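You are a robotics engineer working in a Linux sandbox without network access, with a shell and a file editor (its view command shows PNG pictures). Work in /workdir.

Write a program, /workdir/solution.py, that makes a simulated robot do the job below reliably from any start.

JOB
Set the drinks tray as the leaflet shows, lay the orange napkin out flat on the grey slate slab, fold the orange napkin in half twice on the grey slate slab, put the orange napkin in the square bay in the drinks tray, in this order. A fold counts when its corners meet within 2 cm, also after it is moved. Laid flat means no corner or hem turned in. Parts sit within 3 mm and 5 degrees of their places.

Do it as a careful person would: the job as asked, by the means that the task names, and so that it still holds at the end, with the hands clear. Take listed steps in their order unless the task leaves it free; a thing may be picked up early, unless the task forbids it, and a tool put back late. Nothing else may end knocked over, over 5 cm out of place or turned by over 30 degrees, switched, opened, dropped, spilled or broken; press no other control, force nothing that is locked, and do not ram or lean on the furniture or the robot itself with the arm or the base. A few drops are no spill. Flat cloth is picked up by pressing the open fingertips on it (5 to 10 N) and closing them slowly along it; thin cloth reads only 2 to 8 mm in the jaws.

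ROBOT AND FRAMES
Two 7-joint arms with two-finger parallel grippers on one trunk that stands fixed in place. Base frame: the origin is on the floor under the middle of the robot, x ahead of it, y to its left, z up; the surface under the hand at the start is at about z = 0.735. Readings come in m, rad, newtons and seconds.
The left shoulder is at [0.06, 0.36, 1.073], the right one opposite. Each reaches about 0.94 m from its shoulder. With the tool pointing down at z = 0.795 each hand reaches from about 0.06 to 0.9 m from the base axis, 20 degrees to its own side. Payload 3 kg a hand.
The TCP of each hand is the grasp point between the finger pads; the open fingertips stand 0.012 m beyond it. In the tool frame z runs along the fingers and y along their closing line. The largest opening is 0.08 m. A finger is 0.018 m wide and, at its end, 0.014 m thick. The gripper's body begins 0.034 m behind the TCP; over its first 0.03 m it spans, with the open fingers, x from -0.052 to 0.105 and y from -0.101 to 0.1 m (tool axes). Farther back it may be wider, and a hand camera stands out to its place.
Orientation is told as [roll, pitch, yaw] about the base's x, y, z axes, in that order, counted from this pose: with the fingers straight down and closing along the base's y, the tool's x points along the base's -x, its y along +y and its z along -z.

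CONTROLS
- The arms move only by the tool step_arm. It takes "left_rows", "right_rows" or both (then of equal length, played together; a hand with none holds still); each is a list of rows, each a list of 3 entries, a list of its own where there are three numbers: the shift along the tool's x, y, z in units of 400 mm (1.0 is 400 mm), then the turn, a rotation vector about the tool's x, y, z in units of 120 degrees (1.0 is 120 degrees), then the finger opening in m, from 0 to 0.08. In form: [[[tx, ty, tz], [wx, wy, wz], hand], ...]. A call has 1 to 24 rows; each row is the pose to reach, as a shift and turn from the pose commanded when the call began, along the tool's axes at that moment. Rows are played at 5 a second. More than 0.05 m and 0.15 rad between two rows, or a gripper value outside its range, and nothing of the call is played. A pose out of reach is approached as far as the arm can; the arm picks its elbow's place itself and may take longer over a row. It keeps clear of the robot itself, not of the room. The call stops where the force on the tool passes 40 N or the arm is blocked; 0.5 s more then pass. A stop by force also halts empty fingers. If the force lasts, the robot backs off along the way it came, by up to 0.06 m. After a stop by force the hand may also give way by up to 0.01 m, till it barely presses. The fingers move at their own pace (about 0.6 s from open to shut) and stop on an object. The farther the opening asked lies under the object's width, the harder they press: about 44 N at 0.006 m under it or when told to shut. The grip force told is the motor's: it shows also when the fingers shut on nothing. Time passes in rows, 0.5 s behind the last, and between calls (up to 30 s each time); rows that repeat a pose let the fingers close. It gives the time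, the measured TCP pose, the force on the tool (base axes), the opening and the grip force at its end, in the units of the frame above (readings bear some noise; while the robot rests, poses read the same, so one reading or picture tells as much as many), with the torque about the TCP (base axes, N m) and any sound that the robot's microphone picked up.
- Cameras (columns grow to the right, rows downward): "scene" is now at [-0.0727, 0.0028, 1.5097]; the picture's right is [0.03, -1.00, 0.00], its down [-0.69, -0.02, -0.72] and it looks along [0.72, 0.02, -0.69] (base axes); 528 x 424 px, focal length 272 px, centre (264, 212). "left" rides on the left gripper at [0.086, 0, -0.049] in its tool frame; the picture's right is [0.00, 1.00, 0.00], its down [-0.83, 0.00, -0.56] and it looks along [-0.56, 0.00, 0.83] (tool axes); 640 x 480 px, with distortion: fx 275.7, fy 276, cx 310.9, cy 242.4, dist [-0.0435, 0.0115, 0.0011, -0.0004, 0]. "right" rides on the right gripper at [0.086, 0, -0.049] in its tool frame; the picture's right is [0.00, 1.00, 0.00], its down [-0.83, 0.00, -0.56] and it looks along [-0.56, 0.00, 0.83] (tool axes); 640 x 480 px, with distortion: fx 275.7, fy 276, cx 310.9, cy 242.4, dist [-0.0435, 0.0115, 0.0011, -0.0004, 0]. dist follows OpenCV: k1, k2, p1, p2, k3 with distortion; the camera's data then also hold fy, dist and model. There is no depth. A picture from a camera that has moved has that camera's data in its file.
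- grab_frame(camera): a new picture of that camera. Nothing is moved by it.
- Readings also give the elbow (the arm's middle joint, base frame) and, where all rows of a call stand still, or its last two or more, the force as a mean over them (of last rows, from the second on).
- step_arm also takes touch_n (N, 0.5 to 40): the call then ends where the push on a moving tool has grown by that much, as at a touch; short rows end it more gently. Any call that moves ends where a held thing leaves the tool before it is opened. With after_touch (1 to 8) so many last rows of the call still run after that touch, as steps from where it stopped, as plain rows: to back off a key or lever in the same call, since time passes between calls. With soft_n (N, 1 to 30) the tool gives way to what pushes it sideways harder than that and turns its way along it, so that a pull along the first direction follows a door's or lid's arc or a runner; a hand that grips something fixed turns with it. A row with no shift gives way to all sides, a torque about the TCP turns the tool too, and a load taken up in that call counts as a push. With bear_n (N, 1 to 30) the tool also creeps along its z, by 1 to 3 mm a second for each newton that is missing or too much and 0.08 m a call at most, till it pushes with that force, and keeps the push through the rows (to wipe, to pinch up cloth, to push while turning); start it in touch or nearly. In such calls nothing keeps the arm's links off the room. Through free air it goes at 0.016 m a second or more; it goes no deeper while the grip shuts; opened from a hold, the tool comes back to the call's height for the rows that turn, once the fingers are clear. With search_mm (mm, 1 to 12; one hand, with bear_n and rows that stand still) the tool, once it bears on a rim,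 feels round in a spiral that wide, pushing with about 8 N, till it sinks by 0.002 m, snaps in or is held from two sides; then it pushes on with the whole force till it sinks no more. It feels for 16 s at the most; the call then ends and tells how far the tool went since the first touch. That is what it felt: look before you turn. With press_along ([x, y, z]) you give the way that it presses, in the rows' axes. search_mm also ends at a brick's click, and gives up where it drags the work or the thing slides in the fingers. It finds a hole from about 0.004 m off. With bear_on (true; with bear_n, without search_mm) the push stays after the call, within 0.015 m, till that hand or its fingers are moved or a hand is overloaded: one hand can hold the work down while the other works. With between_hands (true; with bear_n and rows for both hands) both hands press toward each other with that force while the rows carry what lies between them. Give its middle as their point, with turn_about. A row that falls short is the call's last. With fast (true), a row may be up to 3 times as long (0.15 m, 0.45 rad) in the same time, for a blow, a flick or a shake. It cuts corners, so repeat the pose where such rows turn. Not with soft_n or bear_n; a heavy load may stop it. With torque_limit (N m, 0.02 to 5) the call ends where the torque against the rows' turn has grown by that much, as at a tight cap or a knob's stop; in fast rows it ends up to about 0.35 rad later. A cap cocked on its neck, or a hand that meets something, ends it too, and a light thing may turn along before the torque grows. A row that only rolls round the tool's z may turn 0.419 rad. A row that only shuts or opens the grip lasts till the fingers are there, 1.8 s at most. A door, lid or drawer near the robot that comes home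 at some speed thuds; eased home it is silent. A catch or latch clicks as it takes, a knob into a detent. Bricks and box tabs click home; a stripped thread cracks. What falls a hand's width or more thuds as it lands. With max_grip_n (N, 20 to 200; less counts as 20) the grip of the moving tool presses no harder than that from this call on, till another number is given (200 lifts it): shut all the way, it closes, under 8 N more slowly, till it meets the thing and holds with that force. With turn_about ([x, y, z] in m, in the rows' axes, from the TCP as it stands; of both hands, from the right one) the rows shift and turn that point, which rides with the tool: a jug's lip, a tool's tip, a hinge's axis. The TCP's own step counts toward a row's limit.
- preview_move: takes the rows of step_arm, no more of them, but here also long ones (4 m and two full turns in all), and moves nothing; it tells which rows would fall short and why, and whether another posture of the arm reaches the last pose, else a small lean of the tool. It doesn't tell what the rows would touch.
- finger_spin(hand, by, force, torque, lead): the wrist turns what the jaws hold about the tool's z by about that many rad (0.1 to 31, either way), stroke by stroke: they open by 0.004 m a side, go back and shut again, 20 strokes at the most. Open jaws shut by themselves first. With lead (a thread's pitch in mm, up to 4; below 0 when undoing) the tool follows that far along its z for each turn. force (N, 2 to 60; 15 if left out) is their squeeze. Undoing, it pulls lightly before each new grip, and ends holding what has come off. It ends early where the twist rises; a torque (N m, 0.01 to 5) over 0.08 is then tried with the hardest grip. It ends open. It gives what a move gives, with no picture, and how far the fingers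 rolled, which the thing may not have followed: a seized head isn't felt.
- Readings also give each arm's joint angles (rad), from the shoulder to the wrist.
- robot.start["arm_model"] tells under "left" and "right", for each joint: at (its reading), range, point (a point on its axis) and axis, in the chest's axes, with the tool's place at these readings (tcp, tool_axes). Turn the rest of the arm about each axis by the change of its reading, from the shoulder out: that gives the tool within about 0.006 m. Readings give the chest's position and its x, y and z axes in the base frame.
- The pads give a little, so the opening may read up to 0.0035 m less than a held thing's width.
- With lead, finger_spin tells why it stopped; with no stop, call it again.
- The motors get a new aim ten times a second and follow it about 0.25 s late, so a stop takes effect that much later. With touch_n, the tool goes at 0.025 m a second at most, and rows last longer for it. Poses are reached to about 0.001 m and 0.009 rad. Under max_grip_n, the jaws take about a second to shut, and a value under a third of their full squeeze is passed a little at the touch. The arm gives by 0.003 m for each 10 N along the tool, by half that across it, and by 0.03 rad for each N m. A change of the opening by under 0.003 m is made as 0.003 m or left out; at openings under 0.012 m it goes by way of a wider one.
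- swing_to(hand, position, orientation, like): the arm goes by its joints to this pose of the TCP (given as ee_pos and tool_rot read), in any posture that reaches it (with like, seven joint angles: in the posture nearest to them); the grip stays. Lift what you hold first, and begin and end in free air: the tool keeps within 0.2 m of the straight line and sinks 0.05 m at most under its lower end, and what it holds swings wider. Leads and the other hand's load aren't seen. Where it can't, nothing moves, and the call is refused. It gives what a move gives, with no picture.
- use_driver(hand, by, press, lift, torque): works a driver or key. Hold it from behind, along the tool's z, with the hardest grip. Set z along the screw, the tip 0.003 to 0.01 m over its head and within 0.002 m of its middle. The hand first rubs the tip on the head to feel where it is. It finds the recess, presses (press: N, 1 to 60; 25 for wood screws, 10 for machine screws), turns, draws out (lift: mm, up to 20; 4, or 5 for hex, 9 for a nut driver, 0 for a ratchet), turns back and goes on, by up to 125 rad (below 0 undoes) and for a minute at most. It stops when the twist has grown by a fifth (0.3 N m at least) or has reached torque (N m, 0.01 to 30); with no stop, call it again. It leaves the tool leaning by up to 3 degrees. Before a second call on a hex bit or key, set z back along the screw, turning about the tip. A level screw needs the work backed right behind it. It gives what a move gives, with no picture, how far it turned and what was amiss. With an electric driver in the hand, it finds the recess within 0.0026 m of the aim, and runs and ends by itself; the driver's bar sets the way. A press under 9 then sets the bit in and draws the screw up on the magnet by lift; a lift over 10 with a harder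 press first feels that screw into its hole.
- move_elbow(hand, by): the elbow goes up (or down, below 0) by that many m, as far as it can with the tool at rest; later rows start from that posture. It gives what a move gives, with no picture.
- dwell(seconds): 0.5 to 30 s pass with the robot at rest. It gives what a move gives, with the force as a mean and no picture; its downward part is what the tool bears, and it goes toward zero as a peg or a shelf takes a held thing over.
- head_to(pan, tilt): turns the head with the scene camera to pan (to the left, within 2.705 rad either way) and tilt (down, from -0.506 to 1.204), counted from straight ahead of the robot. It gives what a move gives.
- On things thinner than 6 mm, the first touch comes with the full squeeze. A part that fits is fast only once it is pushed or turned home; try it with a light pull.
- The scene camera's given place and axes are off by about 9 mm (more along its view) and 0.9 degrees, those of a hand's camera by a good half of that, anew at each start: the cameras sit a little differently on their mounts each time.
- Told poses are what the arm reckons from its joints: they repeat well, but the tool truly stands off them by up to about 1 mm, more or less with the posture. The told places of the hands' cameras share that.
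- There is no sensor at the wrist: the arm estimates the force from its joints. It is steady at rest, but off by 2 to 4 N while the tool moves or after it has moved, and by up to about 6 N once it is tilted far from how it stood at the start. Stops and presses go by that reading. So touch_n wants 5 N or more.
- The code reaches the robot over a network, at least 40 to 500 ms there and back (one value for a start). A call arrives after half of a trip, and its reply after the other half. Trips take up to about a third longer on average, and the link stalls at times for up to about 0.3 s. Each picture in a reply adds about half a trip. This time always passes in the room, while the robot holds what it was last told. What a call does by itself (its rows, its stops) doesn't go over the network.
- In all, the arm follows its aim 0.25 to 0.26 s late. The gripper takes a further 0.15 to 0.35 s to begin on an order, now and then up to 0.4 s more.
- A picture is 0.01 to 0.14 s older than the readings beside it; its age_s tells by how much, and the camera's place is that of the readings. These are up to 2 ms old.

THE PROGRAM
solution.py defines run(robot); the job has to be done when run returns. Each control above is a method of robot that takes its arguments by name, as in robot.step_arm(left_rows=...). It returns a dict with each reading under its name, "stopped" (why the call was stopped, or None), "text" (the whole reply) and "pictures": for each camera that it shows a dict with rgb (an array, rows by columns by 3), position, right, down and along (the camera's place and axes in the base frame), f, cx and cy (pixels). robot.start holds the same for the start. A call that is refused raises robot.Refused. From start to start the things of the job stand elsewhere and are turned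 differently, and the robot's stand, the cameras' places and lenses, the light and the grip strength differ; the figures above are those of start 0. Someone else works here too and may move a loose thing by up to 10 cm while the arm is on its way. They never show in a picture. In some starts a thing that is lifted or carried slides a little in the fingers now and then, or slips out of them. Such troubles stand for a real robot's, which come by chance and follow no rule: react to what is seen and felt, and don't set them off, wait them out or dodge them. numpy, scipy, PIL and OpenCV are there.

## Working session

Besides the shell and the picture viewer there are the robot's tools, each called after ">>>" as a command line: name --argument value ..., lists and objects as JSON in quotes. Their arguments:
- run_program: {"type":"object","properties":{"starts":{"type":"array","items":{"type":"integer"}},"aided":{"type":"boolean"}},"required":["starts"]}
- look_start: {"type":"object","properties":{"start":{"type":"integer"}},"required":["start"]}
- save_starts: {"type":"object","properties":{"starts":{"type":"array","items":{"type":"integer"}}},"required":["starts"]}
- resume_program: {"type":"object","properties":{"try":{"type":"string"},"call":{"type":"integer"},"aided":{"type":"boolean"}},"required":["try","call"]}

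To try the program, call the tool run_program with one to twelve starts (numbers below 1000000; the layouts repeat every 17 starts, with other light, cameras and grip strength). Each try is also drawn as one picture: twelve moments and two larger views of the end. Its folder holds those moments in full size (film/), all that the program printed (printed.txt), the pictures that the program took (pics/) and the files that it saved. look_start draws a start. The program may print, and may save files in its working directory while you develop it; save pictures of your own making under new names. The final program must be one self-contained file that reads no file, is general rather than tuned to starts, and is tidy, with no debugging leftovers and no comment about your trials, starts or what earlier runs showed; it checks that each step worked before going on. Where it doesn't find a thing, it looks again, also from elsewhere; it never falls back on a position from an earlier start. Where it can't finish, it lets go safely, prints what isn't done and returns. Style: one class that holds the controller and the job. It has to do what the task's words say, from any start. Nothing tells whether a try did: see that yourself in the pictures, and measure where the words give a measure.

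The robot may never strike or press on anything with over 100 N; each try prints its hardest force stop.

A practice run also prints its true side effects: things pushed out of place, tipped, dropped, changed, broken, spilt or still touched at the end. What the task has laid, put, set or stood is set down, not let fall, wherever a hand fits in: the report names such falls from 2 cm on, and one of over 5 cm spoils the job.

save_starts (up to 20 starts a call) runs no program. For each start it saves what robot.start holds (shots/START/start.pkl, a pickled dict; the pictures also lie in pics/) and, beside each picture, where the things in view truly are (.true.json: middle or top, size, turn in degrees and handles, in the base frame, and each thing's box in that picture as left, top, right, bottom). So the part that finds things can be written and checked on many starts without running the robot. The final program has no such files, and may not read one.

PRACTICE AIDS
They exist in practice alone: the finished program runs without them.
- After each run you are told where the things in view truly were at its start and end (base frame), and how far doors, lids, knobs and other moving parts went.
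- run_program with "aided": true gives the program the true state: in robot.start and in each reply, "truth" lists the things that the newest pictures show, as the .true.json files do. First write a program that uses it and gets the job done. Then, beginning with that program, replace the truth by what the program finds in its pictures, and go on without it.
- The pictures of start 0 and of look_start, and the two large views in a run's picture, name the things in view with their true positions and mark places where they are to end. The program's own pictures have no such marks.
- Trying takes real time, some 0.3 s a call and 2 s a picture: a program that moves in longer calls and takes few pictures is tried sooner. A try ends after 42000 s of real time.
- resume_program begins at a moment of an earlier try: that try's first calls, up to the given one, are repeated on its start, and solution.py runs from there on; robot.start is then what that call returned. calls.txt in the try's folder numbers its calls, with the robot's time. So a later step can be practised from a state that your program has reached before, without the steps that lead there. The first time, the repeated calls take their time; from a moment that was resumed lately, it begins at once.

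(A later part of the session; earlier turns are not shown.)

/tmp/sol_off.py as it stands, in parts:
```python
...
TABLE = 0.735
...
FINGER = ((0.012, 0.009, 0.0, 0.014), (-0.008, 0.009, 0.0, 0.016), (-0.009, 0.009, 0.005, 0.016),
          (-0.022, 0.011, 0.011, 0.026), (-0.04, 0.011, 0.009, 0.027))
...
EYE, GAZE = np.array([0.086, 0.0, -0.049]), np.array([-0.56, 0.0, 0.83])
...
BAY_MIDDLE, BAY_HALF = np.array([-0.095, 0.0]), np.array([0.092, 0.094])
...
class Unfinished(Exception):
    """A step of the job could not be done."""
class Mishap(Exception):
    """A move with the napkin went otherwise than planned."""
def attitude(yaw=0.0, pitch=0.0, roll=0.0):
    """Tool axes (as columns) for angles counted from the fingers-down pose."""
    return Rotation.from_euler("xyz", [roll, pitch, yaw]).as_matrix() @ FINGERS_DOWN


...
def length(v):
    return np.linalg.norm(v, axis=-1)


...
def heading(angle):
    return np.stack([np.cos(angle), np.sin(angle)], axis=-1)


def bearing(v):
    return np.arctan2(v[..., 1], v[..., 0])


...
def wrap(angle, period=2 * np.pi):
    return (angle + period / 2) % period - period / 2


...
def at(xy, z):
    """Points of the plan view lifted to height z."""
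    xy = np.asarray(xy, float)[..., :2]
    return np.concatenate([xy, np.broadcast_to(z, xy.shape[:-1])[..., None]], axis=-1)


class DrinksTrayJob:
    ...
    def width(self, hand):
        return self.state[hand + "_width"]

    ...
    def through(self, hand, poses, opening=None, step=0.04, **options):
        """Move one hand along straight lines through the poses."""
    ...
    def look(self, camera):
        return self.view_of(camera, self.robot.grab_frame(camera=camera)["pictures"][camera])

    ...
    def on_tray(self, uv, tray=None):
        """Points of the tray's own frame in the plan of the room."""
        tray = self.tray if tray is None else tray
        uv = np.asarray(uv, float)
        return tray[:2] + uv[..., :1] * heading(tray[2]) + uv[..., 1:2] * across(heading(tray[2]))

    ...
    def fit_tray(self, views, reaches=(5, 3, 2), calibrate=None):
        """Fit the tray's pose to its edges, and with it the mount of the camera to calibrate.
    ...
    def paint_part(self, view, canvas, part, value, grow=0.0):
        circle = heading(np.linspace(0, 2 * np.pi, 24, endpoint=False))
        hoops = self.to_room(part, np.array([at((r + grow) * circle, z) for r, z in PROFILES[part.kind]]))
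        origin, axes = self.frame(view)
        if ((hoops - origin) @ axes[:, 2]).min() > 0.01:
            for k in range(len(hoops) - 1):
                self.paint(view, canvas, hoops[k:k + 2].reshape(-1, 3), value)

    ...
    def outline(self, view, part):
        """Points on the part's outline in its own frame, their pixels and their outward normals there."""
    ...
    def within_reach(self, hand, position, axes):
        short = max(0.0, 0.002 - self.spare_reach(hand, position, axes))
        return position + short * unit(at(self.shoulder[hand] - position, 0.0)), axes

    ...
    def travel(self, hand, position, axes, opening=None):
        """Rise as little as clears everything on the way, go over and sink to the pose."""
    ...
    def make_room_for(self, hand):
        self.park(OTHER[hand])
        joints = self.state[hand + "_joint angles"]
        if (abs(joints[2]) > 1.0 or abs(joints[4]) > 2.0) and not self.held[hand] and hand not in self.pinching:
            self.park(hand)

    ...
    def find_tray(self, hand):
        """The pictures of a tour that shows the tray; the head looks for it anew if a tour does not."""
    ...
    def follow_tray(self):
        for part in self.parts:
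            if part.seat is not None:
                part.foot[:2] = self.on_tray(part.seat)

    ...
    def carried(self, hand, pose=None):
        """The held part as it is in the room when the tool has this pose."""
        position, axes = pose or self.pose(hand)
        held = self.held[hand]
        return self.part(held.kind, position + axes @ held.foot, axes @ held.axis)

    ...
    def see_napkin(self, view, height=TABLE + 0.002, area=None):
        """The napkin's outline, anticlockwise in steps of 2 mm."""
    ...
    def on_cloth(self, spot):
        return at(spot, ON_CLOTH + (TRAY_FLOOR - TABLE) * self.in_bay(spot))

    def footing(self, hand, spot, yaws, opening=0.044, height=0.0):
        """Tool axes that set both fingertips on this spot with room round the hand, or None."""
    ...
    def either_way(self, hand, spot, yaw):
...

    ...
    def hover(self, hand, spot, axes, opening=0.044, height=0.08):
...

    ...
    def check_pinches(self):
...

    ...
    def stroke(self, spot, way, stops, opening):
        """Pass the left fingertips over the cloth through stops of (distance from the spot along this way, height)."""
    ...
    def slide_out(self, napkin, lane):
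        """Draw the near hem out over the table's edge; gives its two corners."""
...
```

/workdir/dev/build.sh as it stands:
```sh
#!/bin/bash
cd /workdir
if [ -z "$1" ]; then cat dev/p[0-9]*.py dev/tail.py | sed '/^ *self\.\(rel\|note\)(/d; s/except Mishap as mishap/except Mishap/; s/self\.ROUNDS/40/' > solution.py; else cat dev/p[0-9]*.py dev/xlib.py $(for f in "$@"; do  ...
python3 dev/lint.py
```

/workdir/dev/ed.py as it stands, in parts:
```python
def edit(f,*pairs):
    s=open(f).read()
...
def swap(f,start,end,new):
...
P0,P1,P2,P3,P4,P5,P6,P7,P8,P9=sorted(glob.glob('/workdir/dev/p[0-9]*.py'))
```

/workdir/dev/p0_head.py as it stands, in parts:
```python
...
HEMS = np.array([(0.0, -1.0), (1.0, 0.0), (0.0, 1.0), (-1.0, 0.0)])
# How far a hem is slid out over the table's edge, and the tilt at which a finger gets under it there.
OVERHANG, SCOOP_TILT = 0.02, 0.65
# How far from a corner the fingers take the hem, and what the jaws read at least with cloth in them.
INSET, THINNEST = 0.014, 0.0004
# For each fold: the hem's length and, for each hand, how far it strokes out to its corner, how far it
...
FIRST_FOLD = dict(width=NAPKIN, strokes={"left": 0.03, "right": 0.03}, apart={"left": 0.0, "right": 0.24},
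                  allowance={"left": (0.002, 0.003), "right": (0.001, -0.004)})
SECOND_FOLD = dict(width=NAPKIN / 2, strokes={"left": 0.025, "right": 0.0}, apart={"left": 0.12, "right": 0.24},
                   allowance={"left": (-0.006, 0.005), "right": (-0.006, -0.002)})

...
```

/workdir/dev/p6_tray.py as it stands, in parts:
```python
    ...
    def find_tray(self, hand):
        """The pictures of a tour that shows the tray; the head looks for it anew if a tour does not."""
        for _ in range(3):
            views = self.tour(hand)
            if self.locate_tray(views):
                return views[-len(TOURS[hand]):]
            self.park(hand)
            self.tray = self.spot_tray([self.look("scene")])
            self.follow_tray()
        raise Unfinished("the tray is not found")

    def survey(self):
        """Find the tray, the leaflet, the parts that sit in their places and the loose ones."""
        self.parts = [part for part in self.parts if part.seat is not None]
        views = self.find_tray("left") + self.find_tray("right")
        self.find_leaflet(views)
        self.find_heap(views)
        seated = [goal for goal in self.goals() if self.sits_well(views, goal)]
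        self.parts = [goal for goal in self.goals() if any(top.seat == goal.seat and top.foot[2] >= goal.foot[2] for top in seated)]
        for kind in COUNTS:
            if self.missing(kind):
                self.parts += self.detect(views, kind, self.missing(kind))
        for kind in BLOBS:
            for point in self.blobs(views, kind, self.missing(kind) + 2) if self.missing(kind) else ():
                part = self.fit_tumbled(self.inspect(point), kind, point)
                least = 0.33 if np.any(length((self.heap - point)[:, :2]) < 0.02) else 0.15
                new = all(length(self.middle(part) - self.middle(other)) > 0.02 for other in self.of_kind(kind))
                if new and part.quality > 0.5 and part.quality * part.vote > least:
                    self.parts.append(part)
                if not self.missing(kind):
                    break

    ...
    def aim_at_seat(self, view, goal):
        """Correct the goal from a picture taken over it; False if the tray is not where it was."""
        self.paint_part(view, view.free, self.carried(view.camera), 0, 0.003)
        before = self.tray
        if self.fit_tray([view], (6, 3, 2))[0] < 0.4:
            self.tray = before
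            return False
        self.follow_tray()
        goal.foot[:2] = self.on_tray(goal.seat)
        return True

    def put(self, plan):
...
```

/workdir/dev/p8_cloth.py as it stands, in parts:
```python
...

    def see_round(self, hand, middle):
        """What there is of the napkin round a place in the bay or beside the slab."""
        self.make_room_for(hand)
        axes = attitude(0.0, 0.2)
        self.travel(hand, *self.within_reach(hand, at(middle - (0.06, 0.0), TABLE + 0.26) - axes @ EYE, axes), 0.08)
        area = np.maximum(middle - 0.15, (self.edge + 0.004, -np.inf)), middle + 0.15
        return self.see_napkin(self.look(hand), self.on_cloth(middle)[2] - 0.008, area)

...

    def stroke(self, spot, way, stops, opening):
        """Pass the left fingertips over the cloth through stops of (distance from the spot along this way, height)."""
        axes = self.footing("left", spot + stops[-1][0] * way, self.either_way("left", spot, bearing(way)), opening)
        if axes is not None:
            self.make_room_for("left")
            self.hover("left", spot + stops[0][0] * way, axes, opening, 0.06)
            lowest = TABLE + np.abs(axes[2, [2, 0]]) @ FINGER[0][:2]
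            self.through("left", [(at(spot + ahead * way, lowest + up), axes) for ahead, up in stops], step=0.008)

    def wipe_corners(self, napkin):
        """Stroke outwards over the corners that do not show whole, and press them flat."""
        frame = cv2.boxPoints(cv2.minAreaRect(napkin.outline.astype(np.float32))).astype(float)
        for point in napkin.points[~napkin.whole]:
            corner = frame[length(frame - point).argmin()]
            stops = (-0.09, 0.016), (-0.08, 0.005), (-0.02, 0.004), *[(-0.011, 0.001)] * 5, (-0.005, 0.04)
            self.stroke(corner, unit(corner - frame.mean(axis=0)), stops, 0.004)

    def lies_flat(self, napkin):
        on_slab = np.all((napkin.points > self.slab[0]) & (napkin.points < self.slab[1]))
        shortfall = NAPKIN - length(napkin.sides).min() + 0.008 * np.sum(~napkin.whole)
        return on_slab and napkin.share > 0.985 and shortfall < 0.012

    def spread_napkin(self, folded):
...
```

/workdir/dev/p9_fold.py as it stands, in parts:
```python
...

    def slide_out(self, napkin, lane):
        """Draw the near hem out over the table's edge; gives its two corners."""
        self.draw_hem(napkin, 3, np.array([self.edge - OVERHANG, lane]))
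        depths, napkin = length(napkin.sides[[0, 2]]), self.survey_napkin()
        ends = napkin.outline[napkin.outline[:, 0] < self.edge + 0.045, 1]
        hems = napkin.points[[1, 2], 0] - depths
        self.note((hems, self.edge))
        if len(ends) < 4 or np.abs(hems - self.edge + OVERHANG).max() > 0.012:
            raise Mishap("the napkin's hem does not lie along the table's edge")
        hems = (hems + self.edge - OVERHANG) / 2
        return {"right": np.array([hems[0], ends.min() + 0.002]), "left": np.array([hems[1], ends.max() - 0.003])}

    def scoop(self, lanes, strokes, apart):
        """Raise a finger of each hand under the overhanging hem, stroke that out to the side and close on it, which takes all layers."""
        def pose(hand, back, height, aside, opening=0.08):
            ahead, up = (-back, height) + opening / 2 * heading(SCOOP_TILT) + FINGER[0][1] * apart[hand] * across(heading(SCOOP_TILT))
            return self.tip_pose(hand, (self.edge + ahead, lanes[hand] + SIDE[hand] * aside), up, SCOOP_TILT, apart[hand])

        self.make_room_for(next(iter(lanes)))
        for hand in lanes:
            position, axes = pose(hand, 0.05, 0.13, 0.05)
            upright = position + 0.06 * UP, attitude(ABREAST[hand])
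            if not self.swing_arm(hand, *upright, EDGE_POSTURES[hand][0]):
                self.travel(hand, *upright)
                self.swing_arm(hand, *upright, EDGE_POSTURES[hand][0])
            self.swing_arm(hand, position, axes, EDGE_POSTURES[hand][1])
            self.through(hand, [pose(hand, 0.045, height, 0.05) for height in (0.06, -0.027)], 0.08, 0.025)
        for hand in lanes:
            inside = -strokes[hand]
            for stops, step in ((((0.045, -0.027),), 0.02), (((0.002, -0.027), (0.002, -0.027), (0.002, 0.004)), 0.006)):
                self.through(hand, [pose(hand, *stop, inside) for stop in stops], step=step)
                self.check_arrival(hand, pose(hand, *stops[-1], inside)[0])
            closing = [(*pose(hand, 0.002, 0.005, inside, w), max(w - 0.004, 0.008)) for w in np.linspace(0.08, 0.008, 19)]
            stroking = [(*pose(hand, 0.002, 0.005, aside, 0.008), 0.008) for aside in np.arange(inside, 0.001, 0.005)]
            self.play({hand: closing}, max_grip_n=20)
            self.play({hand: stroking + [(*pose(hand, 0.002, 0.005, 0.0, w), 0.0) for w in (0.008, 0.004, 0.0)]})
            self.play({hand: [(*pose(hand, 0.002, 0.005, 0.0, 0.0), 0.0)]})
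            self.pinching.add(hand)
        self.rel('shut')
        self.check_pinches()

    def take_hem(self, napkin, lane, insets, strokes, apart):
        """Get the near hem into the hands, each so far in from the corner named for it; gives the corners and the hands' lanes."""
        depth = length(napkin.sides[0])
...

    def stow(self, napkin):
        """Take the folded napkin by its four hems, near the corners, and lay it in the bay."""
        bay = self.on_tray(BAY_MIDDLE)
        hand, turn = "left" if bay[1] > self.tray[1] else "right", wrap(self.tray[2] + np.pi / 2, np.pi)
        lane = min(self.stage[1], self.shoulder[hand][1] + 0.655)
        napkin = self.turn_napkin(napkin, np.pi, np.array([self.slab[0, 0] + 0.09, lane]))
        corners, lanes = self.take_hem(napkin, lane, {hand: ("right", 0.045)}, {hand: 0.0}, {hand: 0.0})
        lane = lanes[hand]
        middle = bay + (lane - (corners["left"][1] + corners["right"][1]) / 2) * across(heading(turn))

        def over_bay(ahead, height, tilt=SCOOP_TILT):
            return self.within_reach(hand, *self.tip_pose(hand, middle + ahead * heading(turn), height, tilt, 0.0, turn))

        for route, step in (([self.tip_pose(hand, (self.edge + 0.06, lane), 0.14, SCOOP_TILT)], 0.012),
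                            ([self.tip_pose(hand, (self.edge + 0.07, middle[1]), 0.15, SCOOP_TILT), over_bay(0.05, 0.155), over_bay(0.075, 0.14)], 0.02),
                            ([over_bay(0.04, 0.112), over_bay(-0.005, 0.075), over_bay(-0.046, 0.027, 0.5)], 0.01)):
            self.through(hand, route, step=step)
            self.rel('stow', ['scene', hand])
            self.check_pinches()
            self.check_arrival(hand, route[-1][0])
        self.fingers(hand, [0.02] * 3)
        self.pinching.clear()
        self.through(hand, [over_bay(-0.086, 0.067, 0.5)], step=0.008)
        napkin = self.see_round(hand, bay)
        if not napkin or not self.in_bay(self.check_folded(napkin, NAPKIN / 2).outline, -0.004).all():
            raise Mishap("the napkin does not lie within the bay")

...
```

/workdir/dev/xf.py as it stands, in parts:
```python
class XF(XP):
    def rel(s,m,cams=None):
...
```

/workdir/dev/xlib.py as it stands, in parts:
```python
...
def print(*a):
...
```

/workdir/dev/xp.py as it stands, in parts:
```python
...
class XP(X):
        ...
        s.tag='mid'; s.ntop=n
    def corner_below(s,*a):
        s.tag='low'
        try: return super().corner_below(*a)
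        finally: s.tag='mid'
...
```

```bash
cd /workdir; cat dev/ed.py; cat > /tmp/e1.py <<'E'
exec(open('/workdir/dev/ed.py').read())
edit(P0,('"right": (0.001, -0.004)})','"right": (-0.003, -0.004)})'),
 ('allowance={"left": (-0.006, 0.005), "right": (-0.006, -0.002)}','allowance={"left": (-0.003, -0.001), "right": (-0.006, -0.002)}'),
 ('''# How far a hem is slid out over the table's edge, and the tilt at which a finger gets under it there.
OVERHANG, SCOOP_TILT = 0.02, 0.65
# How far from a corner the fingers take the hem, and what the jaws read at least with cloth in them.
INSET, THINNEST = 0.014, 0.0004''','''# How far a hem is slid out over the table's edge, try by try, and the tilt at which a finger gets under it there.
OVERHANGS, SCOOP_TILT = (0.02, 0.027, 0.02), 0.65
# How far from a corner the fingers take the hem, and what the jaws read with cloth lying flat in them.
INSET, THINNEST, THICKEST = 0.014, 0.0004, 0.007'''))
edit(P6,('''        self.paint_part(view, view.free, self.carried(view.camera), 0, 0.003)
        before = self.tray
        if self.fit_tray([view], (6, 3, 2))[0] < 0.4:
            self.tray = before
            return False
        self.follow_tray()
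        goal.foot[:2] = self.on_tray(goal.seat)
        return True
''','''        self.paint_part(view, view.free, self.carried(view.camera), 0, 0.003)
        stays = self.tray_stays(view, 0.4)
        goal.foot[:2] = self.on_tray(goal.seat)
        return stays
'''),('''    def survey(self):''','''    def tray_stays(self, view, least):
        """Correct the tray's pose from a picture; False if too few of its edges are where they were."""
        before = self.tray
        if self.fit_tray([view], (6, 3, 2))[0] < least:
            self.tray = before
            return False
        self.follow_tray()
        return True

    def survey(self):'''))
swap(P8,'    def see_round(','    def corner_below','''    def look_down(self, hand, middle):
        self.make_room_for(hand)
        axes = attitude(0.0, 0.2)
        self.travel(hand, *self.within_reach(hand, at(middle - (0.06, 0.0), TABLE + 0.26) - axes @ EYE, axes), 0.08)
        return self.look(hand)

    def see_round(self, hand, middle):
        """What there is of the napkin round a place in the bay or beside the slab."""
        area = np.maximum(middle - 0.15, (self.edge + 0.004, -np.inf)), middle + 0.15
        return self.see_napkin(self.look_down(hand, middle), self.on_cloth(middle)[2] - 0.008, area)

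''')
swap(P8,'    def stroke(','    def lies_flat','''    def stroke(self, spot, way, stops, opening):
        """Pass the left fingertips over the cloth through stops of (distance from the spot along this way, height), if there is room."""
        axes = self.footing("left", spot + stops[-1][0] * way, self.either_way("left", spot, bearing(way)), opening)
        if axes is not None:
            self.make_room_for("left")
            self.hover("left", spot + stops[0][0] * way, axes, opening, 0.06)
            lowest = TABLE + np.abs(axes[2, [2, 0]]) @ FINGER[0][:2]
            self.through("left", [(at(spot + ahead * way, lowest + up), axes) for ahead, up in stops], step=0.008)
        return axes is not None

    def wipe_corners(self, napkin):
        """Stroke outwards over the corners that do not show whole, along a hem where room is short, and press them flat."""
        frame = cv2.boxPoints(cv2.minAreaRect(napkin.outline.astype(np.float32))).astype(float)
        stops = (-0.06, 0.016), (-0.05, 0.005), (0.01, 0.004), *[(0.019, 0.001)] * 5, (0.025, 0.04)
        for point in napkin.points[~napkin.whole]:
            corner = frame[length(frame - point).argmin()]
            outward = bearing(corner - frame.mean(axis=0))
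            for turn, inset in ((0.0, 0.03), (0.45, 0.027), (-0.45, 0.027), (0.8, 0.025), (-0.8, 0.025), (0.0, 0.045)):
                if self.stroke(corner - inset * heading(outward), heading(outward + turn), stops, 0.004):
                    break

''')
edit(P9,('def slide_out(self, napkin, lane):','def slide_out(self, napkin, lane, overhang):'),
 ('np.array([self.edge - OVERHANG, lane])','np.array([self.edge - overhang, lane])'),
 ('np.abs(hems - self.edge + OVERHANG)','np.abs(hems - self.edge + overhang)'),
 ('(hems + self.edge - OVERHANG) / 2','(hems + self.edge - overhang) / 2'),
 ('''        self.rel('shut')
        self.check_pinches()
''','''        self.rel('shut')
        self.check_pinches()
        if max(self.width(hand) for hand in lanes) > THICKEST:
            raise Mishap("the hem stands crosswise in the jaws")
'''),
 ('''        for _ in range(3):
            try:
                corners = self.slide_out(napkin, lane)''','''        for overhang in OVERHANGS:
            try:
                corners = self.slide_out(napkin, lane, overhang)'''),
 ('''        bay = self.on_tray(BAY_MIDDLE)
        hand, turn = "left" if bay[1] > self.tray[1] else "right", wrap(self.tray[2] + np.pi / 2, np.pi)
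''','''        hand = "left" if self.on_tray(BAY_MIDDLE)[1] > self.tray[1] else "right"
        bay, turn = self.find_bay(hand), wrap(self.tray[2] + np.pi / 2, np.pi)
'''),
 ('napkin = self.see_round(hand, bay)','napkin = self.see_round(hand, self.find_bay(hand))'),
 ('''    def stow(self''','''    def find_bay(self, hand):
        """The middle of the bay, for which the tray is looked for anew if it has been moved."""
        if not self.tray_stays(self.look_down(hand, self.on_tray(BAY_MIDDLE)), 0.7):
            self.find_tray(hand)
        return self.on_tray(BAY_MIDDLE)

    def stow(self'''))
E
python3 /tmp/e1.py; grep -n "OVERHANG" dev/*.py | cut -c1-120 | head
```

```text
def edit(f,*pairs):
    s=open(f).read()
    for a,b in pairs:
        assert s.count(a)==1,(f,a,s.count(a)); s=s.replace(a,b)
    open(f,'w').write(s)
def swap(f,start,end,new):
    s=open(f).read(); a=s.index(start); b=s.index(end,a) if end else len(s); open(f,'w').write(s[:a]+new+s[b:])
import glob
P0,P1,P2,P3,P4,P5,P6,P7,P8,P9=sorted(glob.glob('/workdir/dev/p[0-9]*.py'))
dev/p0_head.py:99:OVERHANGS, SCOOP_TILT = (0.02, 0.027, 0.02), 0.65
dev/p9_fold.py:65:        for overhang in OVERHANGS:
dev/x16.py:11:        global OVERHANG,ARC
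dev/x16.py:12:        OVERHANG,ARC=v[1:3]
```

```bash
cd /workdir; grep -n "find_bay\|tray_stays\|look_down\|THICKEST" dev/p[0-9]*.py | cut -c1-150; cat dev/smoke.sh
```

```text
dev/p0_head.py:101:INSET, THINNEST, THICKEST = 0.014, 0.0004, 0.007
dev/p6_tray.py:46:    def tray_stays(self, view, least):
dev/p6_tray.py:247:        stays = self.tray_stays(view, 0.4)
dev/p8_cloth.py:157:    def look_down(self, hand, middle):
dev/p8_cloth.py:166:        return self.see_napkin(self.look_down(hand, middle), self.on_cloth(middle)[2] - 0.008, area)
dev/p9_fold.py:59:        if max(self.width(hand) for hand in lanes) > THICKEST:
dev/p9_fold.py:145:    def find_bay(self, hand):
dev/p9_fold.py:147:        if not self.tray_stays(self.look_down(hand, self.on_tray(BAY_MIDDLE)), 0.7):
dev/p9_fold.py:154:        bay, turn = self.find_bay(hand), wrap(self.tray[2] + np.pi / 2, np.pi)
dev/p9_fold.py:174:        napkin = self.see_round(hand, self.find_bay(hand))
#!/bin/bash
cd /workdir
H=0 SEE=1 FLAT=1 PATCH='J=DrinksTrayJob; J.check_folded=lambda s,n,w,*k:n; J.slide_out=lambda s,n,l:{"right":np.array([.497,.2]),"left":np.array([.497,.46])}; tn=J.turn_napkin; J.turn_napkin=lambda s,n,t,g:n; fc=J.far_corner; J.far_corner=lambda s,h,p:p' timeout 500 python3 dev/mock.py runs/020_start36/243top.pkl | tail -2; grep -A12 CRASH /tmp/mock/log.txt | head -30; grep MISHAP /tmp/mock/log.txt | cut -c1-120 | sed 's/\] .*//' | sort | uniq -c
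H=0 SEE=1 PATCH='XF.ROUNDS=3' timeout 500 python3 dev/mock.py runs/020_start36/{235,242,243}top.pkl | tail -1; grep -A12 CRASH /tmp/mock/log.txt | head -30; grep MISHAP /tmp/mock/log.txt | cut -c1-120 | sed 's/\] .*//' | sort | uniq -c
```

```bash
cd /workdir; sed -i 's/J.slide_out=lambda s,n,l:/J.slide_out=lambda s,n,l,o:/' dev/smoke.sh; cat > dev/x20.py <<'E'
class XT(XF):
    def survey_napkin(s):
        s.t1=getattr(s,'t1',s.state['time_s'])
        if s.state['time_s']-s.t1>1700: raise Unfinished('time')
        return super().survey_napkin()
    def find_bay(s,h):
        s.tag='findbay'; r=super().find_bay(h); s.tag='mid'; return r
@guarded
def run(robot):
    XT(robot).run(); print('END')
E
dev/build.sh xp.py xf.py x20.py; dev/smoke.sh 2>/dev/null | head -30
```

```text
ok 74 calls 277 s
ok 288 calls 775 s
      5 MISHAP the hands do not get hold of the napkin's hem ['f', 'fold', 'take_hem'
     15 MISHAP the napkin's hem does not lie along the table's edge ['slide_out'
```

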